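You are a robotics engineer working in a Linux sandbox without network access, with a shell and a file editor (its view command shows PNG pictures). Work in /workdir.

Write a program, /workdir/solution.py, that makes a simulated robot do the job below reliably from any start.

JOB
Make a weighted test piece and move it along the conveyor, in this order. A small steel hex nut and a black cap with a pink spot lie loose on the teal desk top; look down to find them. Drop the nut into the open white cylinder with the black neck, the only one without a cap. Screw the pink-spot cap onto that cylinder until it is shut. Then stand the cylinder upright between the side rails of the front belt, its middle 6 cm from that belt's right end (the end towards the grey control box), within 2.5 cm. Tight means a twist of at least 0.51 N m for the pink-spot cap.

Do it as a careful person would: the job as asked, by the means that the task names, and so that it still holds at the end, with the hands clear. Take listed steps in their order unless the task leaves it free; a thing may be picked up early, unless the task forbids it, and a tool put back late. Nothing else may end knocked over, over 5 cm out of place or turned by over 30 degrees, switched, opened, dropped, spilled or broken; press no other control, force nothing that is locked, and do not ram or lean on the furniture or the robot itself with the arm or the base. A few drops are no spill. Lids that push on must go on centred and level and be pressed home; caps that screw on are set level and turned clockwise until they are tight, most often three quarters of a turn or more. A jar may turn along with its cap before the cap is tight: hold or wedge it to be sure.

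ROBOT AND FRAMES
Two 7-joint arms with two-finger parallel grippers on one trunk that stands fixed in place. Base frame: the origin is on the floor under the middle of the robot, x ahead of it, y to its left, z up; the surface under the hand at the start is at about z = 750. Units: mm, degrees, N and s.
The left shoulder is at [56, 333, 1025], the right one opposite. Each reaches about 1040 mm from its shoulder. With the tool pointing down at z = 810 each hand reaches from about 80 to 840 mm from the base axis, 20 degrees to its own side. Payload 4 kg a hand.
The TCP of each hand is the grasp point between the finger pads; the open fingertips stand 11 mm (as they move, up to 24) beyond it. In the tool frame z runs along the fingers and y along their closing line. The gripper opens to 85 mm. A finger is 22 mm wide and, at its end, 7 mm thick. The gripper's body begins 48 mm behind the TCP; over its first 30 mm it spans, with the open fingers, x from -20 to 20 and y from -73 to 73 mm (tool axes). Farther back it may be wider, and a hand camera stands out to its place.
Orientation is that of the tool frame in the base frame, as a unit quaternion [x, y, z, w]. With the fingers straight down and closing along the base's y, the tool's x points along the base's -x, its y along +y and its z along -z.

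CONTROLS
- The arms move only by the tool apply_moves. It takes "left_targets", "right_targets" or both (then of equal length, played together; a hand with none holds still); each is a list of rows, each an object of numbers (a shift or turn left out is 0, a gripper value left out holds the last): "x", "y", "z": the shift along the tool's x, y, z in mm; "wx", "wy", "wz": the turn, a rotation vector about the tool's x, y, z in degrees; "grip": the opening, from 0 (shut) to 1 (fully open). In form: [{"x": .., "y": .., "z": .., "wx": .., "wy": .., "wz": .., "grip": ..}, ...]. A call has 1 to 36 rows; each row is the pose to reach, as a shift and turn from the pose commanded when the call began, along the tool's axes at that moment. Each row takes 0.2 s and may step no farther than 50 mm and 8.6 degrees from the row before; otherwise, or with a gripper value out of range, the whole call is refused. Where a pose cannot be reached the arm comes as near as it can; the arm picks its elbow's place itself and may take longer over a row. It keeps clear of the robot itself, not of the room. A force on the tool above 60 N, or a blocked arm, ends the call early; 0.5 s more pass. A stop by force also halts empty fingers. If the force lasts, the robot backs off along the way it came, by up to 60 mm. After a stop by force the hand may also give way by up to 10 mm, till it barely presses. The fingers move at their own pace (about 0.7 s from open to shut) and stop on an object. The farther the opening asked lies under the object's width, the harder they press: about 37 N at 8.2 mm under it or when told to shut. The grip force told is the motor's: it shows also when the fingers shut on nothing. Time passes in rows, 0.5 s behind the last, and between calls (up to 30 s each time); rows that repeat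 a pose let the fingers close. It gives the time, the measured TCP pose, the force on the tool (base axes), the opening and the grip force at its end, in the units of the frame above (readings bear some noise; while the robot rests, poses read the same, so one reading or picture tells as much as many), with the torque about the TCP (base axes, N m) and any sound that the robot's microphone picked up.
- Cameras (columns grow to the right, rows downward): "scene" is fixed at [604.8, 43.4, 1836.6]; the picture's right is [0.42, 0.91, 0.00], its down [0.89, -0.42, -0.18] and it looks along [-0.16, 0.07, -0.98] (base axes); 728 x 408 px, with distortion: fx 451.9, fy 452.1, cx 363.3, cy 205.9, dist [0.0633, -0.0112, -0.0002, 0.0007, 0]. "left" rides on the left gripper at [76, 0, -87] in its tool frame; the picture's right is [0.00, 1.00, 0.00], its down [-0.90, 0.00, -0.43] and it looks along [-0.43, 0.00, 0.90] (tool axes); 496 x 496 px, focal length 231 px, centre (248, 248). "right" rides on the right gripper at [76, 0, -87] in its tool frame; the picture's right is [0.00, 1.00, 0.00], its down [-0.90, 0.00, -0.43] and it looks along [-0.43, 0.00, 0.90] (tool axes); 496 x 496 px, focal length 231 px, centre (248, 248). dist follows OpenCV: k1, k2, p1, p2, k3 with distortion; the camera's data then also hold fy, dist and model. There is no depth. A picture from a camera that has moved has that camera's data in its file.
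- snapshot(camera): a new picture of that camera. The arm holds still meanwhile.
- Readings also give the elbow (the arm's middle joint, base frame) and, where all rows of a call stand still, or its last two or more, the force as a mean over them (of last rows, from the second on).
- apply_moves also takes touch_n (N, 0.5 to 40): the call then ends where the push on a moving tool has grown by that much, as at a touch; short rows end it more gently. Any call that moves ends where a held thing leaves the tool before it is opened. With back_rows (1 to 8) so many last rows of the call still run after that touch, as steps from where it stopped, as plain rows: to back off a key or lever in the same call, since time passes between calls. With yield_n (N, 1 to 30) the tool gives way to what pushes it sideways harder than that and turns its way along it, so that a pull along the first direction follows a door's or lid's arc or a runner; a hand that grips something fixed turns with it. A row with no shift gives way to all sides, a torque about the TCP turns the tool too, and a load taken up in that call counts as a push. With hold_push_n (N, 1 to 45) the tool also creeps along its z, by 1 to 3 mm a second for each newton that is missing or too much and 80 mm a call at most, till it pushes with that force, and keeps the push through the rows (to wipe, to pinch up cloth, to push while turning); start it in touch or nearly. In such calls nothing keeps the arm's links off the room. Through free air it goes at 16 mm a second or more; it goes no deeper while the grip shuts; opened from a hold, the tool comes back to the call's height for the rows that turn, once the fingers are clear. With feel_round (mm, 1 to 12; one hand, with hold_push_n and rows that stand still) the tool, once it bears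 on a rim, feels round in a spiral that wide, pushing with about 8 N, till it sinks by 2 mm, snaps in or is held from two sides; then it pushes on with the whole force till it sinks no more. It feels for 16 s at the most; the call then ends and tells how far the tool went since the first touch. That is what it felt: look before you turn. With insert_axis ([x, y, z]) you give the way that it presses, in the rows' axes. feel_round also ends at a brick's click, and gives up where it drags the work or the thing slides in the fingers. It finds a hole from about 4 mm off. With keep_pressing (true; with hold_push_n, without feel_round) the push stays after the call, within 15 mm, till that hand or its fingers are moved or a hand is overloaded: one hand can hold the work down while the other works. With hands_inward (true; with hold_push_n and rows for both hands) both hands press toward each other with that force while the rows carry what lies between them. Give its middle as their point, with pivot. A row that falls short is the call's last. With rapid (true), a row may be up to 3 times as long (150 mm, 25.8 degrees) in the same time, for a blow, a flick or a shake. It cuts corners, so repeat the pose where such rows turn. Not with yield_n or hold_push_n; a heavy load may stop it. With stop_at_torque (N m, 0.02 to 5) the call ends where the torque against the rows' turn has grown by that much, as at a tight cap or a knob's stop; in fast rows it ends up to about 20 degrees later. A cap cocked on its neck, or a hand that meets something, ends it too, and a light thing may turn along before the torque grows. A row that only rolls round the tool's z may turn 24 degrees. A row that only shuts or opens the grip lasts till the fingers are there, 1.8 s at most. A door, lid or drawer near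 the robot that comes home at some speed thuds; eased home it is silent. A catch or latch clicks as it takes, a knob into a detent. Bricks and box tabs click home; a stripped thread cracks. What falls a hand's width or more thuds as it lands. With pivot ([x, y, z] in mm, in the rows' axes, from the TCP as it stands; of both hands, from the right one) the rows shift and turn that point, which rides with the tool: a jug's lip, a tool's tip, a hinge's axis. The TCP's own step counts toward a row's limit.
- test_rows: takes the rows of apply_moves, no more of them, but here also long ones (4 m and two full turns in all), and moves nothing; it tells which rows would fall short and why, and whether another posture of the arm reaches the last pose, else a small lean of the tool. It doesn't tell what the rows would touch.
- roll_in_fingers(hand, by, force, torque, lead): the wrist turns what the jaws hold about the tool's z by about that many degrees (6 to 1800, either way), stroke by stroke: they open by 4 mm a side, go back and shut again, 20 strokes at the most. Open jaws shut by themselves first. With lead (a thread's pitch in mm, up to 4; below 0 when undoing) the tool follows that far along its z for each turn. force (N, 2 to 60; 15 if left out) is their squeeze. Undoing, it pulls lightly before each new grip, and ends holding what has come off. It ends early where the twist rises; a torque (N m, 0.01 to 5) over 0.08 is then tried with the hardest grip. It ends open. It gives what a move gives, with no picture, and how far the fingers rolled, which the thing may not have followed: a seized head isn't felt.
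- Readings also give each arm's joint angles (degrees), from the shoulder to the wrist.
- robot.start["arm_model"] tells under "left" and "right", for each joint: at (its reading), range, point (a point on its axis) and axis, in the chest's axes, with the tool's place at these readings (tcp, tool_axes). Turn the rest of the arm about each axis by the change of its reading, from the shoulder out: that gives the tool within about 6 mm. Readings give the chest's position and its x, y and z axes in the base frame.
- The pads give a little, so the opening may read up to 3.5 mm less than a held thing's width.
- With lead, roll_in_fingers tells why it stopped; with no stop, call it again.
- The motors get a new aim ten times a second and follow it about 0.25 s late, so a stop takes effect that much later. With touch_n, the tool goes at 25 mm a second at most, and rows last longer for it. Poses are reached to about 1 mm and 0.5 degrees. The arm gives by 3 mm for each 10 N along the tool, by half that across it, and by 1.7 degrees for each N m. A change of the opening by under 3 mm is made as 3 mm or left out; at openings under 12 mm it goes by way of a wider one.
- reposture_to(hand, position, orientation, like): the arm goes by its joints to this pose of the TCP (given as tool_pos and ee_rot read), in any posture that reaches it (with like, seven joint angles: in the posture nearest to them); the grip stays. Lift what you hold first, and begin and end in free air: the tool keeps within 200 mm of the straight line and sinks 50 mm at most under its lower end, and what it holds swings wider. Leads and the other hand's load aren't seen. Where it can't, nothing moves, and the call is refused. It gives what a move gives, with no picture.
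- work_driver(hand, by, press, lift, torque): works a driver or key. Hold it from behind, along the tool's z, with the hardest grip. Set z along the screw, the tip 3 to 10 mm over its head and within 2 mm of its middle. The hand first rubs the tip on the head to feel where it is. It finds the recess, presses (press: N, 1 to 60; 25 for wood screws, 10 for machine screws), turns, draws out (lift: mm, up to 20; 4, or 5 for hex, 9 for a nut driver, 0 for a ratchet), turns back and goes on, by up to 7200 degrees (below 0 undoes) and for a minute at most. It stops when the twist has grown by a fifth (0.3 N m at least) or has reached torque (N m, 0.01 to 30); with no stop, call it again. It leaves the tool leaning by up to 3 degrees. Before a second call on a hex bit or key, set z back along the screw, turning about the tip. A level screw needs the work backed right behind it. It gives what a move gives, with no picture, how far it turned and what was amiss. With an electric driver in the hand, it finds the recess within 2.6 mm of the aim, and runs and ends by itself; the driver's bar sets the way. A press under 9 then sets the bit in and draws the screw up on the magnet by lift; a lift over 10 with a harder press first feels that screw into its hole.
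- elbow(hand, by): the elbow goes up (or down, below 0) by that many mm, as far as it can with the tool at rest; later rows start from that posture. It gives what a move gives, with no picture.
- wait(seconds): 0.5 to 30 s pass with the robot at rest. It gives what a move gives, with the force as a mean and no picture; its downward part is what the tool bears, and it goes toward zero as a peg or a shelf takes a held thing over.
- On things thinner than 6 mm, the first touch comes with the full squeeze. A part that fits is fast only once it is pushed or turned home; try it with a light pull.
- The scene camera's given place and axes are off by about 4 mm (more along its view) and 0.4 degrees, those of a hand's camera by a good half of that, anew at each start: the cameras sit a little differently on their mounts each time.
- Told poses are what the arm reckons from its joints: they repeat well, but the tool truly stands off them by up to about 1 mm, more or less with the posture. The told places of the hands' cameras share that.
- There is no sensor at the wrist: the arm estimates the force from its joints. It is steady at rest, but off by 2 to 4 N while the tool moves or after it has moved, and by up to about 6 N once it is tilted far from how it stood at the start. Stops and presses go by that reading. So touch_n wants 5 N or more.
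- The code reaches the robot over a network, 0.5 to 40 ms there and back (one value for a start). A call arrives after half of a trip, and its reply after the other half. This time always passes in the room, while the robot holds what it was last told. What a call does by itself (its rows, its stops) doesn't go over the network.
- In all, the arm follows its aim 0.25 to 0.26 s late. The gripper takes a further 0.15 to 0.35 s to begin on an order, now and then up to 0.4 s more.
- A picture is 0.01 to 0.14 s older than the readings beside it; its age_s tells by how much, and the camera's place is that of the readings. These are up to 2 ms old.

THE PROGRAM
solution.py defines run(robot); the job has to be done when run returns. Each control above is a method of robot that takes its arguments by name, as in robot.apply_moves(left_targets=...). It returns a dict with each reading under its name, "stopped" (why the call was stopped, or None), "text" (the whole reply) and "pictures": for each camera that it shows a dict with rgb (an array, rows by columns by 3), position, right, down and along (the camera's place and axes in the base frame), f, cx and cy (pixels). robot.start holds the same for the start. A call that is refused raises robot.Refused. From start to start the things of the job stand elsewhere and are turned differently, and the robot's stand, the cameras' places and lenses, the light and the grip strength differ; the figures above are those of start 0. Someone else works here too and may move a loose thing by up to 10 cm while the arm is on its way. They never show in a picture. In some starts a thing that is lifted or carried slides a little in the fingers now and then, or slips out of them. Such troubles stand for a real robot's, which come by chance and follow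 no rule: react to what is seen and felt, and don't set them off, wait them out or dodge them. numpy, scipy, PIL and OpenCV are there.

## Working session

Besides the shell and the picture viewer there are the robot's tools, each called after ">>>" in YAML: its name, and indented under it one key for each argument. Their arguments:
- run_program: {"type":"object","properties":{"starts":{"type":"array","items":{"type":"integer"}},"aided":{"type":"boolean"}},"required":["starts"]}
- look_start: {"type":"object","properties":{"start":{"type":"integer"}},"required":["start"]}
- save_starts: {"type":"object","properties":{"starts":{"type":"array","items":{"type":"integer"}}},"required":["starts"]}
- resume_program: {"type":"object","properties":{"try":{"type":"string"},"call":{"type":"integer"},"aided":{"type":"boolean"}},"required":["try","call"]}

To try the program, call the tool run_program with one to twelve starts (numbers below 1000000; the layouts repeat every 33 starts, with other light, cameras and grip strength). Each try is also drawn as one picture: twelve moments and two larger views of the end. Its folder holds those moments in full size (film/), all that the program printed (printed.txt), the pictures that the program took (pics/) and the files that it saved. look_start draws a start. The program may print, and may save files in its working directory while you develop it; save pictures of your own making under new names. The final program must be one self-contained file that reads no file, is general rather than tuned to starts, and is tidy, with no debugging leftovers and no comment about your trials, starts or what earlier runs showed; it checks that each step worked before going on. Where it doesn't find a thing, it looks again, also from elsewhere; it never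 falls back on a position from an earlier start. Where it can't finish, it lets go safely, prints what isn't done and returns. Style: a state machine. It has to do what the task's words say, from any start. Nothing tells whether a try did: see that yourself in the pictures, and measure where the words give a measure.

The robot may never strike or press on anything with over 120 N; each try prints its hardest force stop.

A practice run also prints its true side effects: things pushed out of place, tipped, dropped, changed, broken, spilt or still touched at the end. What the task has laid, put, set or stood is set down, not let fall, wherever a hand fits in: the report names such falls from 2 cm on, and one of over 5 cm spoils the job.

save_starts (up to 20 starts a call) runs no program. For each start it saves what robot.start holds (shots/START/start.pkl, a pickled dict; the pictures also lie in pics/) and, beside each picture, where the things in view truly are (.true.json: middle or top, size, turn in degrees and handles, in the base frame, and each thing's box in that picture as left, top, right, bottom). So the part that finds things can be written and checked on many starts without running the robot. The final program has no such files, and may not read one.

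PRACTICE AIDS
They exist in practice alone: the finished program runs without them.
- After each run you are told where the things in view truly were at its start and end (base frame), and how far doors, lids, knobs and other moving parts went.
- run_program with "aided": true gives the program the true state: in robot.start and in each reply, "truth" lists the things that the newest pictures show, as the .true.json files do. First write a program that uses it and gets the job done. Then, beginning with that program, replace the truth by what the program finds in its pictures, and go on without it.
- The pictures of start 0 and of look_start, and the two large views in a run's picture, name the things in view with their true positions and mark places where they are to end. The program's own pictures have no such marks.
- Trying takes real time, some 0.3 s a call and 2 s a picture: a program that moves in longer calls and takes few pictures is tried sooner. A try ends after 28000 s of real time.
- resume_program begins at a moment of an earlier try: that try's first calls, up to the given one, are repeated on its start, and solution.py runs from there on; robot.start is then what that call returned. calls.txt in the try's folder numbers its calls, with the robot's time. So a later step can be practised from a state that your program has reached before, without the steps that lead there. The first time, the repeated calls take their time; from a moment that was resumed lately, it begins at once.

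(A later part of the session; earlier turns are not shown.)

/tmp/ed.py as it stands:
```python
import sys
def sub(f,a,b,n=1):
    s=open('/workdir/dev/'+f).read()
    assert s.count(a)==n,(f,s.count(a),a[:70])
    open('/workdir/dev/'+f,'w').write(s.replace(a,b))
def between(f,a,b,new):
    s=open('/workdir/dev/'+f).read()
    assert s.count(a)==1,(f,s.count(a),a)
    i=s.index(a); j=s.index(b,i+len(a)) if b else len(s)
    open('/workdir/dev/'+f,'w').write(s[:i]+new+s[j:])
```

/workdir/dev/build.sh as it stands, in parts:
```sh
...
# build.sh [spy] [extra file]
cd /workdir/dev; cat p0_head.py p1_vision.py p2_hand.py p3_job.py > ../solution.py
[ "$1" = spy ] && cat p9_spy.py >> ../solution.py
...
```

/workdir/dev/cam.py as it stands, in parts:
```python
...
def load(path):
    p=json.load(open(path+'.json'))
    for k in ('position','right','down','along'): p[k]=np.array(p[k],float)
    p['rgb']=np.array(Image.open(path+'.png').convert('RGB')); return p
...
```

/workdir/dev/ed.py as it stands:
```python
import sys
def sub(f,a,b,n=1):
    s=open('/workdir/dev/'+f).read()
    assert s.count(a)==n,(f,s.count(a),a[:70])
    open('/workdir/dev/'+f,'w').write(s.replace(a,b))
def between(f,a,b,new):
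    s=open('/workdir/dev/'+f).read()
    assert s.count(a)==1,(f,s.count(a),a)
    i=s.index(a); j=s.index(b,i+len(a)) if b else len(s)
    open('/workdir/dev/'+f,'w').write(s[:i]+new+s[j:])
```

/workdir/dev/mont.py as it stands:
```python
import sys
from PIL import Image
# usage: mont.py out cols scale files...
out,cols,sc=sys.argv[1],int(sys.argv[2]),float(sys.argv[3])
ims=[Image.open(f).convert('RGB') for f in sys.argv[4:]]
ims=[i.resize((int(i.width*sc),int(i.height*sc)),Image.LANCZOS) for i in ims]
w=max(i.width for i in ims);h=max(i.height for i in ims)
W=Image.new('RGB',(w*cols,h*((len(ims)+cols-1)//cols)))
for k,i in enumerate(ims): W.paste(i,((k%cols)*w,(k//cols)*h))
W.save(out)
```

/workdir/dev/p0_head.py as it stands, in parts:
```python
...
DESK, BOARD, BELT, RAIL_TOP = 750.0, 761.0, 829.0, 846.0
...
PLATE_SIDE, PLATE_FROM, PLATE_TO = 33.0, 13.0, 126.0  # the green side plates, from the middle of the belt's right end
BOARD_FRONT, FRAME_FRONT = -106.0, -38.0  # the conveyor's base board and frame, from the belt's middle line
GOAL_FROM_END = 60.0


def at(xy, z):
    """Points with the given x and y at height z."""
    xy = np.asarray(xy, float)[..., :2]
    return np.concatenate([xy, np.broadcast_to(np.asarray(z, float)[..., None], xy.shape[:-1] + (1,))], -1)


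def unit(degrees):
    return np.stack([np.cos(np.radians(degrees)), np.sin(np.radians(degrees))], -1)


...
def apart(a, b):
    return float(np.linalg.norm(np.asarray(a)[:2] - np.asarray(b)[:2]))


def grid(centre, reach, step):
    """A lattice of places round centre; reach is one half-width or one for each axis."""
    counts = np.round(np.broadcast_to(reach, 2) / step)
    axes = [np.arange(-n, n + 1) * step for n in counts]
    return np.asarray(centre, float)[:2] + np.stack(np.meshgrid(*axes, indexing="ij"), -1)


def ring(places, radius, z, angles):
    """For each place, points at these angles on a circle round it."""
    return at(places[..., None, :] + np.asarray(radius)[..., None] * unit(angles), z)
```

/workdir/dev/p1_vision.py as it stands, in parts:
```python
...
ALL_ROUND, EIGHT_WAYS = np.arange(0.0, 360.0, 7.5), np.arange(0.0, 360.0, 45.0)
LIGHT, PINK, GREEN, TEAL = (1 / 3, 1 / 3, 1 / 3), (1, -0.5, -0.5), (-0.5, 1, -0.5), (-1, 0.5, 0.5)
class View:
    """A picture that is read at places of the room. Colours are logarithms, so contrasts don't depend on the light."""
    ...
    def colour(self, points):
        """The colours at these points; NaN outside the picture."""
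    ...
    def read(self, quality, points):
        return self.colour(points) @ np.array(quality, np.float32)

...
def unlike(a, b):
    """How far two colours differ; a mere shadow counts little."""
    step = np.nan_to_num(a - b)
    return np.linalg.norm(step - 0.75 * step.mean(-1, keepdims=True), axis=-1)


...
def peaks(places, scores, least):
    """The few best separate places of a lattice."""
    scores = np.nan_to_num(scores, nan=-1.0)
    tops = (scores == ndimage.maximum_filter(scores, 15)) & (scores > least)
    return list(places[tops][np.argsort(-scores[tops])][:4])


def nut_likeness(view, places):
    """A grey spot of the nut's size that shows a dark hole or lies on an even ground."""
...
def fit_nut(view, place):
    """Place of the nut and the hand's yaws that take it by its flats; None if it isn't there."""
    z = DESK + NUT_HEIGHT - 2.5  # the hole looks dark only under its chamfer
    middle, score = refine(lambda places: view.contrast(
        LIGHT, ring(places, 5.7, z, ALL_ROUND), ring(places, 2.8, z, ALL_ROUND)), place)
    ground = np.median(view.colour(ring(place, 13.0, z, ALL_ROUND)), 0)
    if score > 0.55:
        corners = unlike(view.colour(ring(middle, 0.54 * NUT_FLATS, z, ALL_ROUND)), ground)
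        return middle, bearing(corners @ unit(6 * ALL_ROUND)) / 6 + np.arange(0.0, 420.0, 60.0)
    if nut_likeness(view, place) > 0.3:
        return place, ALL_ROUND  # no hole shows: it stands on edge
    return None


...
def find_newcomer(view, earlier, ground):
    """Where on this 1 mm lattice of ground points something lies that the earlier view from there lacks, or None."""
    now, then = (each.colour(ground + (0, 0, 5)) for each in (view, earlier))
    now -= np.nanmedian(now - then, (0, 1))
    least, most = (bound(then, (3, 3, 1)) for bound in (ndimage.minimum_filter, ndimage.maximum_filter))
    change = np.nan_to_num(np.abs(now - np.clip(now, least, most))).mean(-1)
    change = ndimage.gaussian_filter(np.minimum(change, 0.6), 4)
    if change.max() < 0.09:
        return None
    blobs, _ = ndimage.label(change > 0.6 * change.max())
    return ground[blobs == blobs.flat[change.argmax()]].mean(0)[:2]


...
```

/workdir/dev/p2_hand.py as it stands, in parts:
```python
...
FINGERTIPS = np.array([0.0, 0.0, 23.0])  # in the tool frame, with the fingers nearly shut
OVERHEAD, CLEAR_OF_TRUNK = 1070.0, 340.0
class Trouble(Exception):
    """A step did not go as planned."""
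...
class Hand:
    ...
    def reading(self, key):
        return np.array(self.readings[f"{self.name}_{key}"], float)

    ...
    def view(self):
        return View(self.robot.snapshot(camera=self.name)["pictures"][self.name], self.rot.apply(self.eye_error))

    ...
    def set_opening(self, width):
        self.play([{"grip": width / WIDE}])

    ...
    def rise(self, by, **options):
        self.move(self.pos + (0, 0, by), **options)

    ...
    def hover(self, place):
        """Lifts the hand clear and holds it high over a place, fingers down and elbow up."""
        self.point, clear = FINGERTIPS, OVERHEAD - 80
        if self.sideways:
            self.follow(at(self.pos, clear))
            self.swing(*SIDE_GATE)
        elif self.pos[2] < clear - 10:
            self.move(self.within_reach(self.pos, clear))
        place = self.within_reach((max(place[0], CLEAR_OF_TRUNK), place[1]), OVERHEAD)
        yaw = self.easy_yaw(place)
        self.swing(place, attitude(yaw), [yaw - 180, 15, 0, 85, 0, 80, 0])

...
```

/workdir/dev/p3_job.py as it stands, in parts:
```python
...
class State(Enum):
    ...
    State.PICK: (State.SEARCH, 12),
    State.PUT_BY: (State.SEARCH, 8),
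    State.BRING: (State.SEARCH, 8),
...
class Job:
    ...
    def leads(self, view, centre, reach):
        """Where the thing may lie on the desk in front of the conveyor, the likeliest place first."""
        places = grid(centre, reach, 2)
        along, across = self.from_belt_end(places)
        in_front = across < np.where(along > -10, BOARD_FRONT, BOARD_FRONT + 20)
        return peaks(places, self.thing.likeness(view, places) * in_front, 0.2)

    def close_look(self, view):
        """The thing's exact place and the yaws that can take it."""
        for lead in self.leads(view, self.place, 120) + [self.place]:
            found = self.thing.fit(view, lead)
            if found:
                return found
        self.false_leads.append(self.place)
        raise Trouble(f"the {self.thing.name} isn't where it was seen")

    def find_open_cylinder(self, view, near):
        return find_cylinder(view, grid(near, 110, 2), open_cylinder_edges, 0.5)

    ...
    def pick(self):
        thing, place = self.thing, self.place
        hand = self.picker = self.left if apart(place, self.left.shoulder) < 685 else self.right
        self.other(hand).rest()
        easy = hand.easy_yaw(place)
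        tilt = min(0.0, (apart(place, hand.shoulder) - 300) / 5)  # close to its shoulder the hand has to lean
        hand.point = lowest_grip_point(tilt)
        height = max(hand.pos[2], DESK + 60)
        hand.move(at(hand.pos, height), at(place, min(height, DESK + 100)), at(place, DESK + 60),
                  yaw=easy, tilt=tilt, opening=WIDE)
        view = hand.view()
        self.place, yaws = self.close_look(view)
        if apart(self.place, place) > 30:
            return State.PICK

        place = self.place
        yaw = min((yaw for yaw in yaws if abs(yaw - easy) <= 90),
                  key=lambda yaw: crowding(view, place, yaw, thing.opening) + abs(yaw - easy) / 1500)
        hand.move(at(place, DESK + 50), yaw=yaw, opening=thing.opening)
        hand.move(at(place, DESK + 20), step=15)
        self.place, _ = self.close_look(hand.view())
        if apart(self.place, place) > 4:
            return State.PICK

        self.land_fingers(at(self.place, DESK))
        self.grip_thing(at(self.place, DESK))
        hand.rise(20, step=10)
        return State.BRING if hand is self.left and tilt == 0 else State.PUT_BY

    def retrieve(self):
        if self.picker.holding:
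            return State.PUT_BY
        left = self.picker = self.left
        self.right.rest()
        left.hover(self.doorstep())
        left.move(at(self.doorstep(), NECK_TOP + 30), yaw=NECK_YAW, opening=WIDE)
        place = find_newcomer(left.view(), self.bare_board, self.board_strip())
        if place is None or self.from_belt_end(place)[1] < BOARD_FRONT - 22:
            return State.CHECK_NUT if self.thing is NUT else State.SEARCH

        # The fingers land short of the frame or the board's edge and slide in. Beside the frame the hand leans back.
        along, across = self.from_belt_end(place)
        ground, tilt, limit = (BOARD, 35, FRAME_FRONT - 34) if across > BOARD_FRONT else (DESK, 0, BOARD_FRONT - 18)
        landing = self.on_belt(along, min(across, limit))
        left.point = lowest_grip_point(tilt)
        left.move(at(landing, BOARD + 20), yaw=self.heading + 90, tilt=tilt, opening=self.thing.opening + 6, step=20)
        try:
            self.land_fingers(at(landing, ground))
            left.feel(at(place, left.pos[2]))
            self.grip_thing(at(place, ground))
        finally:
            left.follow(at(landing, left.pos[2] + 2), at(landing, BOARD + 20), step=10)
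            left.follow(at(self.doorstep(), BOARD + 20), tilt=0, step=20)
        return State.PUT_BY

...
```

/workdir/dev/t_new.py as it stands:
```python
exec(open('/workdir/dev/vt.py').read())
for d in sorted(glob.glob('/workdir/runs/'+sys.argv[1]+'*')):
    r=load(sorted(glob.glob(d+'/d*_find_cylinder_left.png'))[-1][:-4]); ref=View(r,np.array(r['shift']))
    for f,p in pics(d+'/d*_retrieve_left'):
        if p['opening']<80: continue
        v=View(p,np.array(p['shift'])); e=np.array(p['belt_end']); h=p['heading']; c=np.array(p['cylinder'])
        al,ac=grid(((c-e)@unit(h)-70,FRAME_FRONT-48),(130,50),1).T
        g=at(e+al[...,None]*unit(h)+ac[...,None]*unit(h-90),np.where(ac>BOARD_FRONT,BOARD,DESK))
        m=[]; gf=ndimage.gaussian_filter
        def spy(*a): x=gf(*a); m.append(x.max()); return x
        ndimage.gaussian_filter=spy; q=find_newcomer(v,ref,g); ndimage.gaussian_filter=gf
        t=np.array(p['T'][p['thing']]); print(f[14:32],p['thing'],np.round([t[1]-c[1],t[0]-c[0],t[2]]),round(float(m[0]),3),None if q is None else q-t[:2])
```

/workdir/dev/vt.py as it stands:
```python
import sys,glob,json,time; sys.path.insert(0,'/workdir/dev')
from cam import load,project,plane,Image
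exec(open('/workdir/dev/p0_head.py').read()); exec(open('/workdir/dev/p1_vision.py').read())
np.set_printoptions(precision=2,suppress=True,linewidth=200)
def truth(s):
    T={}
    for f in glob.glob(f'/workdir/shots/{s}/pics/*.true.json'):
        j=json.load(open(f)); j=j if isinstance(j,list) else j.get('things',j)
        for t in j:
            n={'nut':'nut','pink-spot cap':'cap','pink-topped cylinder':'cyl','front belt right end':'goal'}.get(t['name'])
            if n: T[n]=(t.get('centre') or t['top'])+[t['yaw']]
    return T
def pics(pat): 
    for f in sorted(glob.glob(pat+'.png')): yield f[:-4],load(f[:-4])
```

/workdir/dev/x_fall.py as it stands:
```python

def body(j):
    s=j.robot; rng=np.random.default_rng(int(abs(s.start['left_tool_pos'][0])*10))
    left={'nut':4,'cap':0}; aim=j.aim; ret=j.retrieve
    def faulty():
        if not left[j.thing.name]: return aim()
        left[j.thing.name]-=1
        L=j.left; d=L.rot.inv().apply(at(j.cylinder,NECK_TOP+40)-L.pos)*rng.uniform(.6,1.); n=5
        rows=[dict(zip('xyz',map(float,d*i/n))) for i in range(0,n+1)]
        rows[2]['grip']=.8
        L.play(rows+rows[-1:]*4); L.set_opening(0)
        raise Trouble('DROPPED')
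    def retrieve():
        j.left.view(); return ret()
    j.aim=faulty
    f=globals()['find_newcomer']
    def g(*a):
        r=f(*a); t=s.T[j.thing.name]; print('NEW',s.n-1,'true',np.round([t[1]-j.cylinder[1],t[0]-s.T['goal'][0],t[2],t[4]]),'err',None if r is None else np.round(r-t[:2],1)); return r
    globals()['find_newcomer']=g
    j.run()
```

View /tmp/m.png

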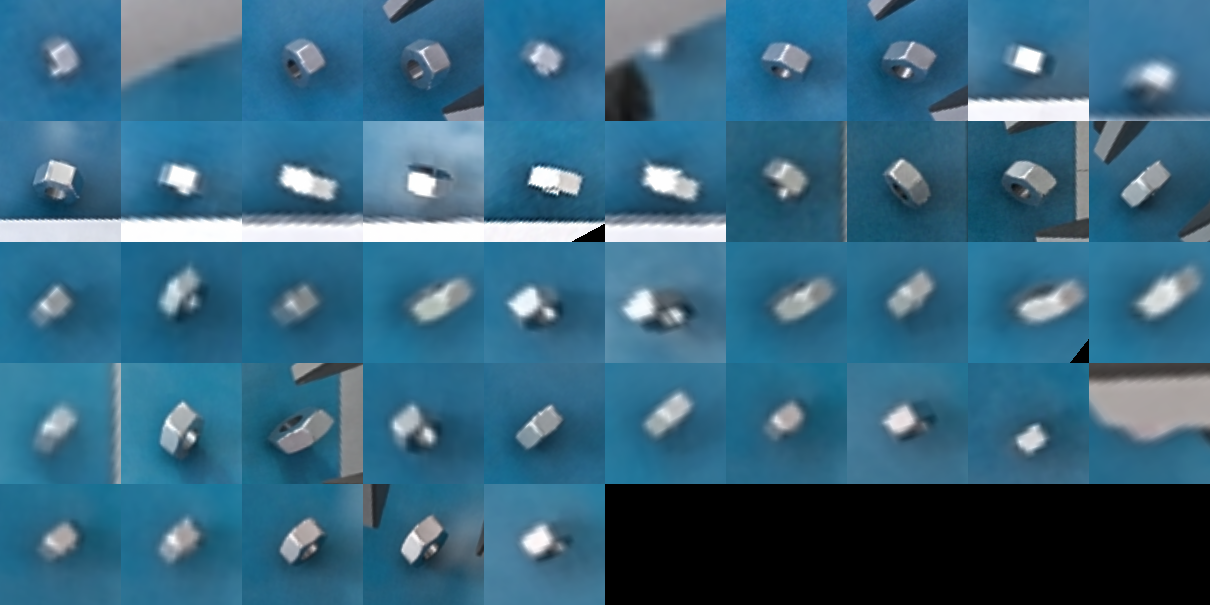

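```bash
cd /workdir && cat > /tmp/e.py <<'EOF'
exec(open('/workdir/dev/ed.py').read())
sub('p1_vision.py','''    if nut_likeness(view, place) > 0.3:
''','''    if nut_likeness(view, place) > 0.18 and unlike(view.colour(ring(place, 3.0, z, ALL_ROUND)).mean(0), ground) > 0.3:
''')
EOF
python3 /tmp/e.py; python3 - <<'EOF'
exec(open('/workdir/dev/vt.py').read())
R=[];F=[]
for f,p in pics('/workdir/runs/0[12]*/d*_pick_*'):
    if p.get('thing')!='nut' or p['opening']<30 or 'nut' not in p['T']: continue
    v=View(p,np.array(p['shift'])); t=np.array(p['T']['nut'])
    if t[2]>760: continue
    g=grid(p['place'],120,2); ac=(g-p['belt_end'])@unit(p['heading']-90); al=(g-p['belt_end'])@unit(p['heading'])
    L=peaks(g,nut_likeness(v,g)*(ac<np.where(al>-10,-106,-86)),.2)
    for l in L:
        core=float(unlike(v.colour(ring(l,3.,755.5,ALL_ROUND)).mean(0),np.median(v.colour(ring(l,13.,755.5,ALL_ROUND)),0)))
        rec=(round(float(nut_likeness(v,l)),2),round(core,2),f[14:30],np.round(l).tolist())
        if apart(l,t)>8: F.append(rec)
        elif abs(t[4]-90)<20: R.append(rec[:2])
print(sorted(set(R))); print(len(F),sorted(F)[::-1][:14])
crops=[]
for d,ks in (('029_start3',(10,15,21,39)),('029_start12',(10,18,40)),('029_start7',(15,))):
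  for k in ks:
    p=load(glob.glob(f'runs/{d}/d{k}_*.png')[0][:-4]); v=View(p,np.array(p['shift'])); t=np.array(p['T']['nut']) if k>10 else np.array([535,270.])
    c=np.exp(v.colour(at(grid(t[:2],36,.5),766)))-25; crops.append(np.nan_to_num(c).clip(0,255).astype('uint8'))
Image.fromarray(np.hstack(crops)).save('/tmp/m.png')
EOF
```

```text
[(0.25, 0.34), (0.26, 0.37), (0.26, 0.47), (0.27, 0.49), (0.27, 0.5), (0.28, 0.46), (0.28, 0.52), (0.29, 0.46), (0.31, 0.45), (0.31, 0.5), (0.32, 0.48), (0.32, 0.54), (0.33, 0.59), (0.34, 0.53), (0.35, 0.47), (0.4, 0.58), (0.42, 0.55), (0.43, 0.58), (0.43, 0.66), (0.43, 0.7), (0.44, 0.69), (0.45, 0.66), (0.46, 0.72), (0.52, 0.64), (0.56, 0.68)]
9 [(0.65, 0.44, '015_start9/d09_p', [225.0, -211.0]), (0.31, 0.32, '028_start7/d19_p', [399.0, -48.0]), (0.27, 0.52, '015_start12/d09_', [471.0, -381.0]), (0.26, 0.26, '029_start12/d30_', [310.0, 171.0]), (0.22, 0.48, '029_start4/d55_p', [480.0, -372.0]), (0.22, 0.46, '029_start4/d109_', [480.0, -372.0]), (0.21, 0.74, '020_start13/d11_', [251.0, -301.0]), (0.21, 0.33, '015_start9/d10_p', [116.0, -188.0]), (0.2, 0.53, '029_start12/d13_', [473.0, -382.0])]
```

View /tmp/m.png

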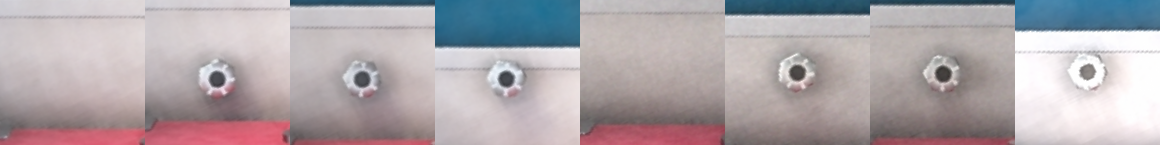

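```bash
cd /workdir && python3 - <<'EOF'
exec(open('/workdir/dev/vt.py').read())
print(sorted((int(T['nut'][1]-T['cyl'][1]+479),int(T['nut'][0]-T['cyl'][0]+2)) for T in map(truth,range(33)) if 'nut' in T and 'cyl' in T))
crops=[]
for f in ('runs/029_start4/d55_*','runs/029_start7/d00_*','runs/029_start12/d11_*'):
    p=load(glob.glob(f+'.png')[0][:-4]); v=View(p,np.array(p.get('shift',0.))); e=np.array(p['T']['goal'][:2])-(0,60)
    c=np.exp(v.colour(at(grid(e+(-150,-150),(200,250),1.),758)))-25; c=np.ascontiguousarray(np.nan_to_num(c).clip(0,255).astype('uint8'))
    for a in range(0,401,50): cv2.line(c,(0,a),(12,a),(255,255,0)); cv2.putText(c,str(a-350),(14,a+4),0,.35,(255,255,0))
    for a in range(0,501,50): cv2.line(c,(a,0),(a,12),(255,255,0)); cv2.putText(c,str(a-400),(a-12,24),0,.35,(255,255,0))
    crops.append(c)
Image.fromarray(np.hstack(crops)).save('/tmp/m.png')
EOF
```

```text
[(-228, -186), (-154, -319), (-153, -240), (-137, -170), (-129, -201), (-124, -330), (-80, -264), (-57, -261), (-57, -238), (-57, -216), (-41, -254), (-38, -337), (-37, -366), (-17, -371), (-15, -368), (2, -240), (29, -222), (31, -386), (38, -331), (43, -210), (62, -349), (62, -162), (70, -311), (78, -152), (127, -344), (130, -297), (150, -137), (151, -257), (159, -303), (165, -157), (181, -256), (189, -211), (203, -186)]
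```

View /tmp/m.png

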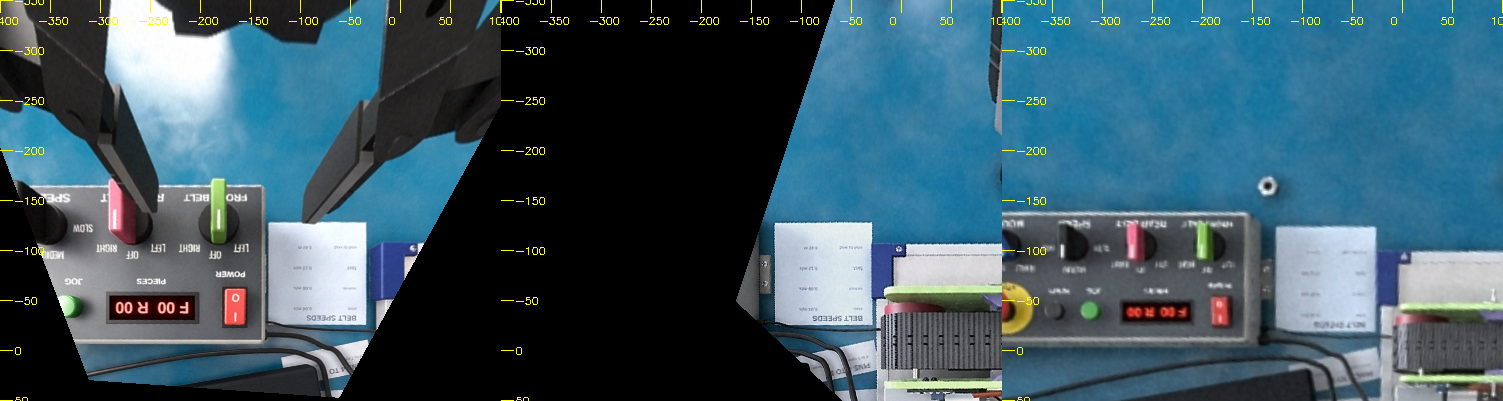

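```bash
cd /workdir && cat > /tmp/e.py <<'EOF'
exec(open('/workdir/dev/ed.py').read())
V='p1_vision.py'; J='p3_job.py'
sub(V,'''    if nut_likeness(view, place) > 0.18 and unlike(view.colour(ring(place, 3.0, z, ALL_ROUND)).mean(0), ground) > 0.3:
''','''    core = view.colour(ring(place, 3.0, z, ALL_ROUND)).mean(0)
    if ground @ TEAL > 0.2 and unlike(core, ground) > 0.3 and nut_likeness(view, place) > 0.18:
''')
sub('p0_head.py','''BOARD_FRONT, FRAME_FRONT = -106.0, -38.0  # the conveyor's base board and frame, from the belt's middle line
''','''BOARD_FRONT, FRAME_FRONT = -106.0, -38.0  # the conveyor's base board and frame, from the belt's middle line
BOX_FRONT, BOX_SIDE = -142.0, -140.0  # the control box, from that line and from the belt's right end
''')
sub(J,'''        in_front = across < np.where(along > -10, BOARD_FRONT, BOARD_FRONT + 20)
''','''        in_front = across < np.select([along < BOX_SIDE, along < -30], [BOX_FRONT, BOARD_FRONT + 20], BOARD_FRONT)
''')
sub(J,'on the desk in front of the conveyor, the likeliest','in front of the conveyor and the control box, the likeliest')
EOF
python3 /tmp/e.py; dev/build.sh spy x_fall.py; grep -n -B4 -A3 "searching the desk: stopped" runs/029_start3/log.txt | sed 's/Tz [^ ]* [^ ]* //; s/q \[[^]]*\]//; s/cap\[.*\] |/|/' | cut -c1-190
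```

```text
1105 ../solution.py
237-#216 274.3 pick aL [286.2, 346.7, 769.9] y105 t-14 F [-1, -2, 0] o 7.9 29  | nut[285, 349, 778, -76, 90] |  
238-#217 276.9 put_by aL [359.4, 33.1, 769.5] y135 t-14 F [1, 1, 3] o 0.0 24  | nut[344, 57, 758, 129, 90] | stopped in row 9 (left hand): the held thing left the tool; the commanded pose is
239-PRINT Trouble while putting down within the left hand's reach: stopped in row 9 (left hand): the held thing left the tool; the commanded pose is now the measured one.
240-#218 277.6 search aL [357.4, 35.6, 814.5] y135 t-14 F [0, -1, 2] o 0.0 24  | nut[344, 57, 758, 129, 90] | stopped in row 2 (left hand): the held thing left the tool; the commanded pose i
241:PRINT Trouble while searching the desk: stopped in row 2 (left hand): the held thing left the tool; the commanded pose is now the measured one.
242-#219 279.1 retrieve aL [356.9, 36.0, 990.9] y135 t-14 F [0, -1, 2] o 0.0 24  | nut[344, 57, 758, 129, 90] |  
243-#220 281.2 retrieve rL [430.6, 250.0, 1046.9] y168 t0 F [0, -1, 3] o 0.0 24  | nut[344, 57, 758, 129, 90] |  
244-#221 282.7 retrieve aL [432.2, 250.3, 928.5] y205 t0 F [-1, 0, 2] o 85.3 0  | nut[344, 57, 758, 129, 90] |  
```

>>> run_program:
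  starts: [4,3,15]
  aided: true

```text
start 4: the program ran to its end; ended at 425 s after 297 calls; force stops 0; side effects: none; picture: runs/030_start4/film.png
truly, at the start (base frame, mm): nut middle [382.0, -247.0, 754.0], turned 92.0 degrees; pink-topped cylinder middle [600.0, 289.0, 864.0], turned -90.0 degrees; front belt right end top [598.0, -130.0, 829.0], turned -90.0 degrees; front drive wheel middle [590.0, -166.0, 801.0], turned to 0.0 degrees (shut 0.0, open 360.0); pink-spot cap middle [420.0, -70.0, 756.0], turned -90.0 degrees; sensor lead middle [584.0, -178.0, 759.0]; speed table note middle [519.0, -271.0, 751.0], its own corners [[466.0, -221.0, 750.0], [466.0, -321.0, 750.0], [571.0, -321.0, 750.0], [571.0, -221.0, 750.0]], 100% lying open; front belt selector middle [496.0, -372.0, 802.0], turned to 0.0 degrees (shut -45.0, open 45.0); front idler wheel middle [591.0, 309.0, 801.0], turned to 0.0 degrees (shut 0.0, open 360.0); control lead middle [679.0, -187.0, 788.0]; power switch middle [559.0, -360.0, 796.0], turned to 11.0 degrees (shut -11.0, open 11.0); pin note middle [611.0, -261.0, 750.0], its own corners [[587.0, -220.0, 750.0], [606.0, -308.0, 750.0], [636.0, -301.0, 750.0], [617.0, -213.0, 750.0]], 100% lying open; rear belt selector middle [496.0, -438.0, 802.0], turned to 0.0 degrees (shut -45.0, open 45.0)
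truly, at the end (base frame, mm): nut middle [601.0, -125.0, 837.0], turned 121.0 degrees; pink-topped cylinder middle [600.0, -126.0, 864.0], turned -116.0 degrees; front belt right end top [598.0, -130.0, 829.0], turned -90.0 degrees; pink-spot cap middle [600.0, -126.0, 896.0], turned 67.0 degrees; front drive wheel middle [590.0, -166.0, 801.0], turned to 0.0 degrees (shut 0.0, open 360.0); sensor lead middle [584.0, -178.0, 759.0]; control lead middle [679.0, -187.0, 788.0]; speed table note middle [519.0, -271.0, 751.0], its own corners [[466.0, -221.0, 750.0], [466.0, -321.0, 750.0], [571.0, -321.0, 750.0], [571.0, -221.0, 750.0]], 100% lying open; pin note middle [611.0, -261.0, 750.0], its own corners [[587.0, -220.0, 750.0], [606.0, -308.0, 750.0], [636.0, -301.0, 750.0], [617.0, -213.0, 750.0]], 100% lying open; front belt selector middle [496.0, -372.0, 802.0], turned to 0.0 degrees (shut -45.0, open 45.0); wiring list middle [757.0, -256.0, 750.0], turned -87.0 degrees; front idler wheel middle [591.0, 309.0, 801.0], turned to 0.0 degrees (shut 0.0, open 360.0); rear drive wheel middle [843.0, -154.0, 801.0], turned to 0.0 degrees (shut 0.0, open 360.0); jog button middle [559.0, -485.0, 794.0], slid to -0.0 (shut 0.0, open 3.0); mains cord middle [675.0, -428.0, 757.0]; black laptop middle [753.0, -428.0, 760.0], turned -80.0 degrees
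truly, parts that move: front drive wheel turns from 0 (shut) to 360 (open) degrees: 0 at the start, 0 to 0 on the way, 0 at the end; front belt selector turns from -45 (shut) to 45 (open) degrees: 0 at the start, 0 to 0 on the way, 0 at the end; front idler wheel turns from 0 (shut) to 360 (open) degrees: 0 at the start, 0 to 0 on the way, 0 at the end; power switch turns from -11 (shut) to 11 (open) degrees: 11 at the start, 11 to 11 on the way, 11 at the end; rear belt selector turns from -45 (shut) to 45 (open) degrees: 0 at the start, 0 to 0 on the way, 0 at the end; jog button slides from 0 (shut) to 3 (open) mm: -0 at the start, -0 to -0 on the way, -0 at the end; rear drive wheel turns from 0 (shut) to 360 (open) degrees: 0 at the start, 0 to 0 on the way, 0 at the end; speed dial turns from 0 (shut) to 180 (open) degrees: 90 at the start, 90 to 90 on the way, 90 at the end
Trouble while aiming at the neck: DROPPED.
NEW 15 true [-24. -96. 766.   0.] err [-0.1  6.4]
Trouble while putting down within the left hand's reach: stopped in row 6 (left hand): the held thing left the tool; the commanded pose is now the measured one.
Trouble while picking up: the nut isn't where it was seen.
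Trouble while aiming at the neck: DROPPED.
NEW 24 true [-95. -79. 765.   0.] err [0.1 7.8]
Trouble while bringing to the cylinder: stopped in row 5 (left hand): the held thing left the tool; the commanded pose is now the measured one.
Trouble while aiming at the neck: DROPPED.
NEW 34 true [ -28. -115.  754.    0.] err [-1.1  1.6]
Trouble while bringing to the cylinder: stopped in row 10 (left hand): the held thing left the tool; the commanded pose is now the measured one.
Trouble while aiming at the neck: DROPPED.
NEW 44 true [ -23. -101.  766.    0.] err [-3.2  2.6]
Trouble while picking up: the nut isn't where it was seen.
The test piece is made and stands at the belt's right end.

start 3: the program ran to its end; ended at 258 s after 190 calls; force stops 0; side effects: none; picture: runs/030_start3/film.png
truly, at the start (base frame, mm): nut middle [436.0, -128.0, 754.0], turned -87.0 degrees; pink-topped cylinder middle [600.0, 289.0, 864.0], turned -90.0 degrees; front belt right end top [598.0, -130.0, 829.0], turned -90.0 degrees; pink-spot cap middle [420.0, -70.0, 756.0], turned -90.0 degrees; front idler wheel middle [591.0, 309.0, 801.0], turned to 0.0 degrees (shut 0.0, open 360.0); front drive wheel middle [590.0, -166.0, 801.0], turned to 0.0 degrees (shut 0.0, open 360.0)
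truly, at the end (base frame, mm): nut middle [298.0, 270.0, 754.0], turned -111.0 degrees; pink-topped cylinder middle [601.0, 289.0, 864.0], turned -90.0 degrees; front belt right end top [598.0, -130.0, 829.0], turned -90.0 degrees; blue-spot cap middle [511.0, -667.0, 821.0], turned -90.0 degrees; mode dial middle [496.0, -569.0, 802.0], turned to 0.0 degrees (shut 0.0, open 60.0); green-spot cap middle [511.0, -739.0, 821.0], turned -40.0 degrees; emergency stop button middle [558.0, -571.0, 819.0], slid to 0.0 (shut 0.0, open 6.0); speed dial middle [496.0, -504.0, 802.0], turned to 90.0 degrees (shut 0.0, open 180.0); yellow-spot cap middle [579.0, -667.0, 821.0], turned 10.0 degrees; blue-topped cylinder middle [511.0, -667.0, 789.0], turned -90.0 degrees; orange-spot cap middle [579.0, -739.0, 821.0], turned 60.0 degrees; green-topped cylinder middle [511.0, -739.0, 789.0], turned -40.0 degrees; reset button middle [559.0, -520.0, 794.0], slid to -0.0 (shut 0.0, open 3.0); rear belt selector middle [496.0, -438.0, 802.0], turned to 0.0 degrees (shut -45.0, open 45.0); yellow-topped cylinder middle [579.0, -667.0, 789.0], turned 10.0 degrees; jog button middle [559.0, -485.0, 794.0], slid to -0.0 (shut 0.0, open 3.0)
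truly, parts that move: front idler wheel turns from 0 (shut) to 360 (open) degrees: 0 at the start, 0 to 0 on the way, 0 at the end; front drive wheel turns from 0 (shut) to 360 (open) degrees: 0 at the start, 0 to 0 on the way, 0 at the end; power switch turns from -11 (shut) to 11 (open) degrees: 11 at the start, 11 to 11 on the way, 11 at the end; front belt selector turns from -45 (shut) to 45 (open) degrees: 0 at the start, 0 to 0 on the way, 0 at the end; rear belt selector turns from -45 (shut) to 45 (open) degrees: 0 at the start, 0 to 0 on the way, 0 at the end; jog button slides from 0 (shut) to 3 (open) mm: -0 at the start, -0 to -0 on the way, -0 at the end; rear drive wheel turns from 0 (shut) to 360 (open) degrees: 0 at the start, 0 to 0 on the way, 0 at the end; speed dial turns from 0 (shut) to 180 (open) degrees: 90 at the start, 90 to 90 on the way, 90 at the end
Trouble while bringing to the cylinder: stopped in row 6 (left hand): the held thing left the tool; the commanded pose is now the measured one.
Trouble while aiming at the neck: DROPPED.
NEW 19 true [  -1. -115.  758.   90.] err [ 3.4 -0.3]
Trouble while putting down within the left hand's reach: stopped in row 2 (left hand): the held thing left the tool; the commanded pose is now the measured one.
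Trouble while searching the desk: stopped in row 2 (left hand): the held thing left the tool; the commanded pose is now the measured one.
NEW 22 true [-278. -200.  758.   90.] err None
Trouble while looking into the cylinder: the nut isn't in it.
Trouble while aiming at the neck: DROPPED.
NEW 28 true [ 24. -46. 769.  90.] err [8.  5.4]
Trouble while bringing to the cylinder: stopped in row 3 (left hand): the held thing left the tool; the commanded pose is now the measured one.
Trouble while aiming at the neck: DROPPED.
NEW 38 true [ -19. -300.  754.    0.] err [ 174.3 -162.4]
Trouble while retrieving from the conveyor's base board: the fingers missed the nut.
NEW 39 true [ -19. -300.  754.    0.] err [ 175.2 -163.2]
Trouble while retrieving from the conveyor's base board: the fingers missed the nut.
NEW 40 true [ -19. -300.  754.    0.] err [ 175.6 -163.4]
Trouble while retrieving from the conveyor's base board: the fingers missed the nut.
Not done: drop the nut into the cylinder; screw the cap on; stand the cylinder at the belt's right end.

start 15: the program ran to its end; ended at 340 s after 245 calls; force stops 0; side effects: none; picture: runs/030_start15/film.png
truly, at the start (base frame, mm): nut middle [436.0, 49.0, 754.0], turned -167.0 degrees; pink-topped cylinder middle [649.0, 339.0, 864.0], turned -90.0 degrees; front belt right end top [648.0, -80.0, 829.0], turned -90.0 degrees; pink-spot cap middle [470.0, -20.0, 756.0], turned -90.0 degrees; front drive wheel middle [641.0, -116.0, 801.0], turned to 0.0 degrees (shut 0.0, open 360.0); front idler wheel middle [641.0, 359.0, 801.0], turned to 0.0 degrees (shut 0.0, open 360.0); sensor lead middle [634.0, -128.0, 759.0]; speed table note middle [569.0, -221.0, 751.0], its own corners [[517.0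, -171.0, 750.0], [516.0, -271.0, 750.0], [621.0, -271.0, 750.0], [622.0, -171.0, 750.0]], 100% lying open; front belt selector middle [546.0, -322.0, 802.0], turned to 0.0 degrees (shut -45.0, open 45.0)
truly, at the end (base frame, mm): nut middle [516.0, 301.0, 758.0], turned -142.0 degrees; pink-topped cylinder middle [649.0, 339.0, 864.0], turned -90.0 degrees; front belt right end top [648.0, -80.0, 829.0], turned -90.0 degrees; blue-spot cap middle [561.0, -617.0, 821.0], turned -90.0 degrees; green-spot cap middle [561.0, -689.0, 821.0], turned -40.0 degrees; mode dial middle [546.0, -519.0, 802.0], turned to 0.0 degrees (shut 0.0, open 60.0); blue-topped cylinder middle [561.0, -617.0, 789.0], turned -90.0 degrees; green-topped cylinder middle [561.0, -689.0, 789.0], turned -40.0 degrees; yellow-spot cap middle [629.0, -617.0, 821.0], turned 10.0 degrees; emergency stop button middle [608.0, -521.0, 819.0], slid to 0.0 (shut 0.0, open 6.0); orange-spot cap middle [629.0, -689.0, 821.0], turned 60.0 degrees; speed dial middle [546.0, -454.0, 802.0], turned to 90.0 degrees (shut 0.0, open 180.0); yellow-topped cylinder middle [629.0, -617.0, 789.0], turned 10.0 degrees; grey test piece tray middle [595.0, -653.0, 759.0], turned -90.0 degrees; orange-topped cylinder middle [629.0, -689.0, 789.0], turned 60.0 degrees; reset button middle [609.0, -470.0, 794.0], slid to -0.0 (shut 0.0, open 3.0)
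truly, parts that move: front drive wheel turns from 0 (shut) to 360 (open) degrees: 0 at the start, 0 to 0 on the way, 0 at the end; front idler wheel turns from 0 (shut) to 360 (open) degrees: 0 at the start, 0 to 0 on the way, 0 at the end; front belt selector turns from -45 (shut) to 45 (open) degrees: 0 at the start, 0 to 0 on the way, 0 at the end; power switch turns from -11 (shut) to 11 (open) degrees: 11 at the start, 11 to 11 on the way, 11 at the end; rear belt selector turns from -45 (shut) to 45 (open) degrees: 0 at the start, 0 to 0 on the way, 0 at the end; jog button slides from 0 (shut) to 3 (open) mm: -0 at the start, -0 to -0 on the way, -0 at the end; rear drive wheel turns from 0 (shut) to 360 (open) degrees: 0 at the start, 0 to 0 on the way, 0 at the end; rear idler wheel turns from 0 (shut) to 360 (open) degrees: 0 at the start, 0 to 0 on the way, 0 at the end
Trouble while aiming at the neck: DROPPED.
NEW 18 true [-32. -96. 766. 180.] err [2.8 2.6]
Trouble while putting down within the left hand's reach: stopped in row 4 (left hand): the held thing left the tool; the commanded pose is now the measured one.
Trouble while aiming at the neck: DROPPED.
NEW 24 true [-19. -81. 765. 180.] err [2.1 1.3]
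Trouble while aiming at the neck: DROPPED.
NEW 30 true [ -39. -132.  758.   90.] err [ 0.4 -0.4]
Trouble while looking into the cylinder: the nut isn't in it.
Trouble while picking up: the nut isn't where it was seen.
Trouble while searching the desk: the nut isn't in sight.
NEW 42 true [ -39. -132.  758.   90.] err [0.3 0.5]
Trouble while looking into the cylinder: the nut isn't in it.
Trouble while picking up: the nut isn't where it was seen.
Trouble while searching the desk: the nut isn't in sight.
NEW 54 true [ -39. -132.  758.   90.] err [0.3 0. ]
Trouble while looking into the cylinder: the nut isn't in it.
Trouble while picking up: the nut isn't where it was seen.
Trouble while searching the desk: the nut isn't in sight.
NEW 66 true [ -39. -132.  758.   90.] err [0.3 0.4]
Trouble while looking into the cylinder: the nut isn't in it.
Trouble while picking up: the nut isn't where it was seen.
Trouble while searching the desk: the nut isn't in sight.
Not done: drop the nut into the cylinder; screw the cap on; stand the cylinder at the belt's right end.
```

```bash
cd /workdir && python3 - <<'EOF'
exec(open('/workdir/dev/vt.py').read())
for f,p in pics('/workdir/runs/030_start15/d3[3-6]*'):
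    v=View(p,np.array(p.get('shift',0.))); t=np.array(p['T']['nut'])
    g=grid(t[:2],12,2); s=nut_likeness(v,g); l=g.reshape(-1,2)[s.argmax()]
    gr=np.median(v.colour(ring(l,13.,755.5,ALL_ROUND)),0)
    print(f,s.max(),l-t[:2],unlike(v.colour(ring(l,3.,755.5,ALL_ROUND)).mean(0),gr),gr@TEAL)
EOF
python3 dev/mont.py /tmp/m.png 4 .8 runs/030_start15/d3[34]*.png runs/030_start3/d{10,38}*.png
```

```text
/workdir/runs/030_start15/d33_pick_left 0.26454684 [0. 0.] 0.5227365 0.7134954929351807
/workdir/runs/030_start15/d34_pick_left 0.05777684 [0. 6.] 0.12816224 0.1997661590576172
/workdir/runs/030_start15/d35_search_left 0.36840934 [0. 0.] 0.6857237 0.7370843887329102
/workdir/runs/030_start15/d36_search_scene 0.07046274 [2. 2.] 0.12551251 0.24043846130371094
```

View /tmp/m.png

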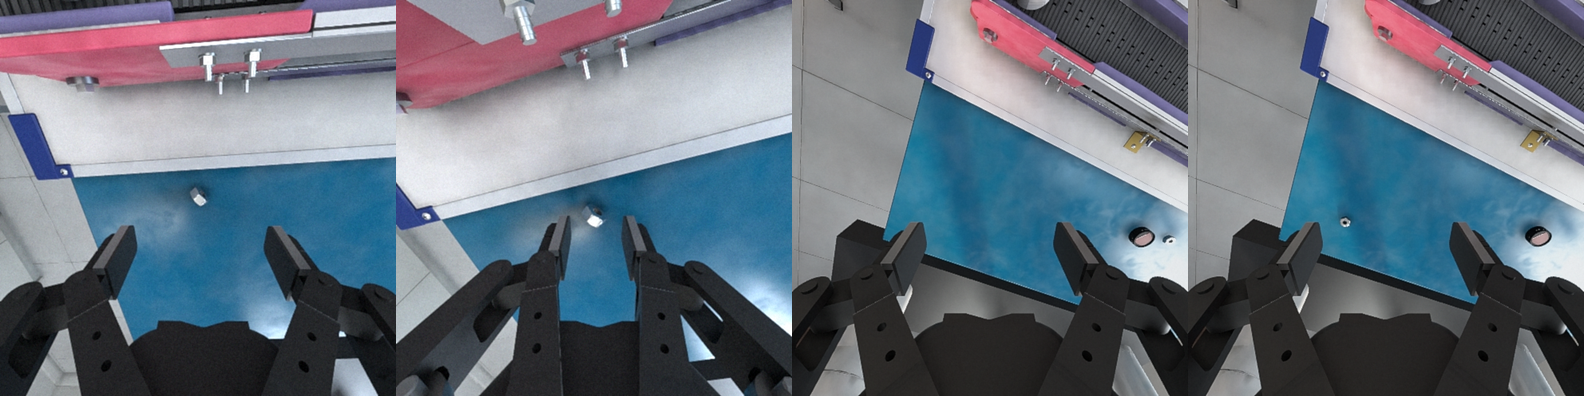

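```bash
cd /workdir && cat > /tmp/e.py <<'EOF'
exec(open('/workdir/dev/ed.py').read())
V='p1_vision.py'; J='p3_job.py'; H='p2_hand.py'
sub(V,'''    now -= np.nanmedian(now - then, (0, 1))
''','''    now -= np.nanmedian(now - then, (0, 1))
    now -= ndimage.gaussian_filter(np.nan_to_num(now - then).clip(-0.25, 0.25), (8, 8, 0))  # soft shadows and glare
''')
between(J,'    def close_look','    def find_open_cylinder','''    def close_look(self):
        """Updates the thing's place; returns the view and the yaws that can take it."""
        for higher in (False, True):
            if higher:
                self.picker.rise(40)
            view = self.picker.view()
            for lead in self.leads(view, self.place, 120) + [self.place]:
                found = self.thing.fit(view, lead)
                if found:
                    self.place, yaws = found
                    return view, yaws
        self.false_leads.append(self.place)
        raise Trouble(f"the {self.thing.name} isn't where it was seen")

''')
sub(J,'''        view = hand.view()
        self.place, yaws = self.close_look(view)
''','''        view, yaws = self.close_look()
''')
sub(J,'self.place, _ = self.close_look(hand.view())','self.close_look()')
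sub(J,'''        thing, place = self.thing, self.place
''','''        thing, place = self.thing, self.place
        if apart(place, self.cylinder) < 125:  # an upright hand's camera would touch the cylinder
            return State.RETRIEVE
''')
sub(J,'(DESK, 0, BOARD_FRONT - 18)','(DESK, 12, BOARD_FRONT - 20)')
sub(J,'''    State.PUT_BY: (State''','''    State.RETRIEVE: (State.SEARCH, 5),
    State.PUT_BY: (State''')
sub(H,'''        self.point, clear = FINGERTIPS, OVERHEAD - 80
''','''        self.point, clear = FINGERTIPS, OVERHEAD - 80
        if self.reading("opening") < 4:
            self.set_opening(20)
''')
EOF
python3 /tmp/e.py; dev/build.sh spy x_fall.py; python3 dev/t_new.py '0[23][089]' | sort -t']' -k2 | awk 'NR>14' | cut -c1-90
```

```text
1115 ../solution.py
028_start4/d53_ret cap [-19. -62. 767.] 0.026 [0.02 1.89]
029_start12/d52_re nut [ -30. -198.  754.] 0.027 None
029_start3/d39_ret nut [-21. -92. 766.] 0.027 [ 3.76 -0.01]
030_start4/d15_ret nut [-24. -96. 766.] 0.027 [-0.85  1.99]
030_start4/d44_ret nut [ -23. -101.  766.] 0.027 [-4.59  0.38]
028_start0/d15_ret nut [-23. -89. 766.] 0.027 [0.03 0.42]
030_start3/d39_ret nut [ -19. -303.  754.] 0.029 None
028_start4/d21_ret nut [ -25. -196.  754.] 0.03 None
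029_start3/d46_ret nut [  60. -320.  758.] 0.031 None
029_start7/d33_ret nut [-18. -75. 765.] 0.031 [0.39 0.39]
029_start12/d18_re nut [-17. -77. 765.] 0.031 [0.61 0.1 ]
029_start12/d40_re nut [-15. -72. 765.] 0.031 [1.06 0.71]
029_start3/d21_ret nut [-15. -71. 765.] 0.031 [3.99 0.47]
028_start0/d44_ret cap [ -14. -199.  756.] 0.033 None
028_start12/d19_re nut [   9. -364.  754.] 0.033 None
030_start4/d24_ret nut [-95. -79. 765.] 0.033 [-1.15  3.53]
030_start3/d22_ret nut [-278. -203.  758.] 0.034 None
030_start3/d38_ret nut [ -19. -303.  754.] 0.034 None
028_start0/d39_ret cap [ -70. -147.  756.] 0.034 [13.82  1.2 ]
029_start4/d15_ret nut [ -24. -213.  758.] 0.035 None
030_start3/d40_ret nut [ -19. -303.  754.] 0.037 None
028_start7/d15_ret nut [-33. -97. 766.] 0.037 [ 0.84 -0.09]
030_start3/d28_ret nut [ 24. -49. 769.] 0.039 [6.3  0.75]
028_start0/d21_ret nut [-25. -91. 766.] 0.04 [-0.64  0.54]
028_start7/d40_ret nut [ -60. -122.  758.] 0.043 [-0.63 -2.04]
029_start3/d70_ret nut [-232. -257.  758.] 0.044 None
030_start3/d19_ret nut [  -1. -118.  758.] 0.05 [ 3.16 -0.86]
028_start7/d78_ret nut [ -60. -122.  758.] 0.05 [-0.71 -1.93]
028_start7/d21_ret nut [ -60. -122.  758.] 0.054 [-0.35 -1.64]
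028_start7/d59_ret nut [ -60. -122.  758.] 0.054 [-0.91 -2.24]
028_start0/d27_ret nut [ -21. -139.  754.] 0.055 [4.68 0.09]
030_start15/d30_re nut [ -39. -134.  758.] 0.069 [ 0.26 -0.73]
030_start15/d66_re nut [ -39. -134.  758.] 0.084 [ 0.13 -0.07]
030_start15/d54_re nut [ -39. -134.  758.] 0.086 [ 0.12 -0.22]
030_start15/d42_re nut [ -39. -134.  758.] 0.087 [ 0.17 -0.12]
030_start4/d34_ret nut [ -28. -115.  754.] 0.094 [-1.07  1.18]
028_start4/d27_ret nut [ -31. -131.  754.] 0.095 [0.07 0.99]
```

```bash
cd /workdir && sed -i 's/float(m\[0\])/float(m[-1])/' dev/t_new.py; python3 dev/t_new.py '0[23][089]' | sort -t']' -k2 > /tmp/o.txt; grep None /tmp/o.txt | tail -3; grep -v None /tmp/o.txt | head -5
```

```text
029_start4/d41_ret nut [ -24. -213.  758.] 0.04 None
029_start4/d95_ret nut [ -24. -213.  758.] 0.046 None
029_start4/d15_ret nut [ -24. -213.  758.] 0.049 None
030_start3/d28_ret nut [ 24. -49. 769.] 0.106 [6.3  0.75]
029_start7/d33_ret nut [-18. -75. 765.] 0.209 [0.39 0.39]
030_start15/d24_re nut [-19. -83. 765.] 0.212 [1.34 0.02]
029_start7/d15_ret nut [-21. -85. 765.] 0.226 [-0.08  0.66]
028_start0/d21_ret nut [-25. -91. 766.] 0.24 [-0.64  0.54]
```

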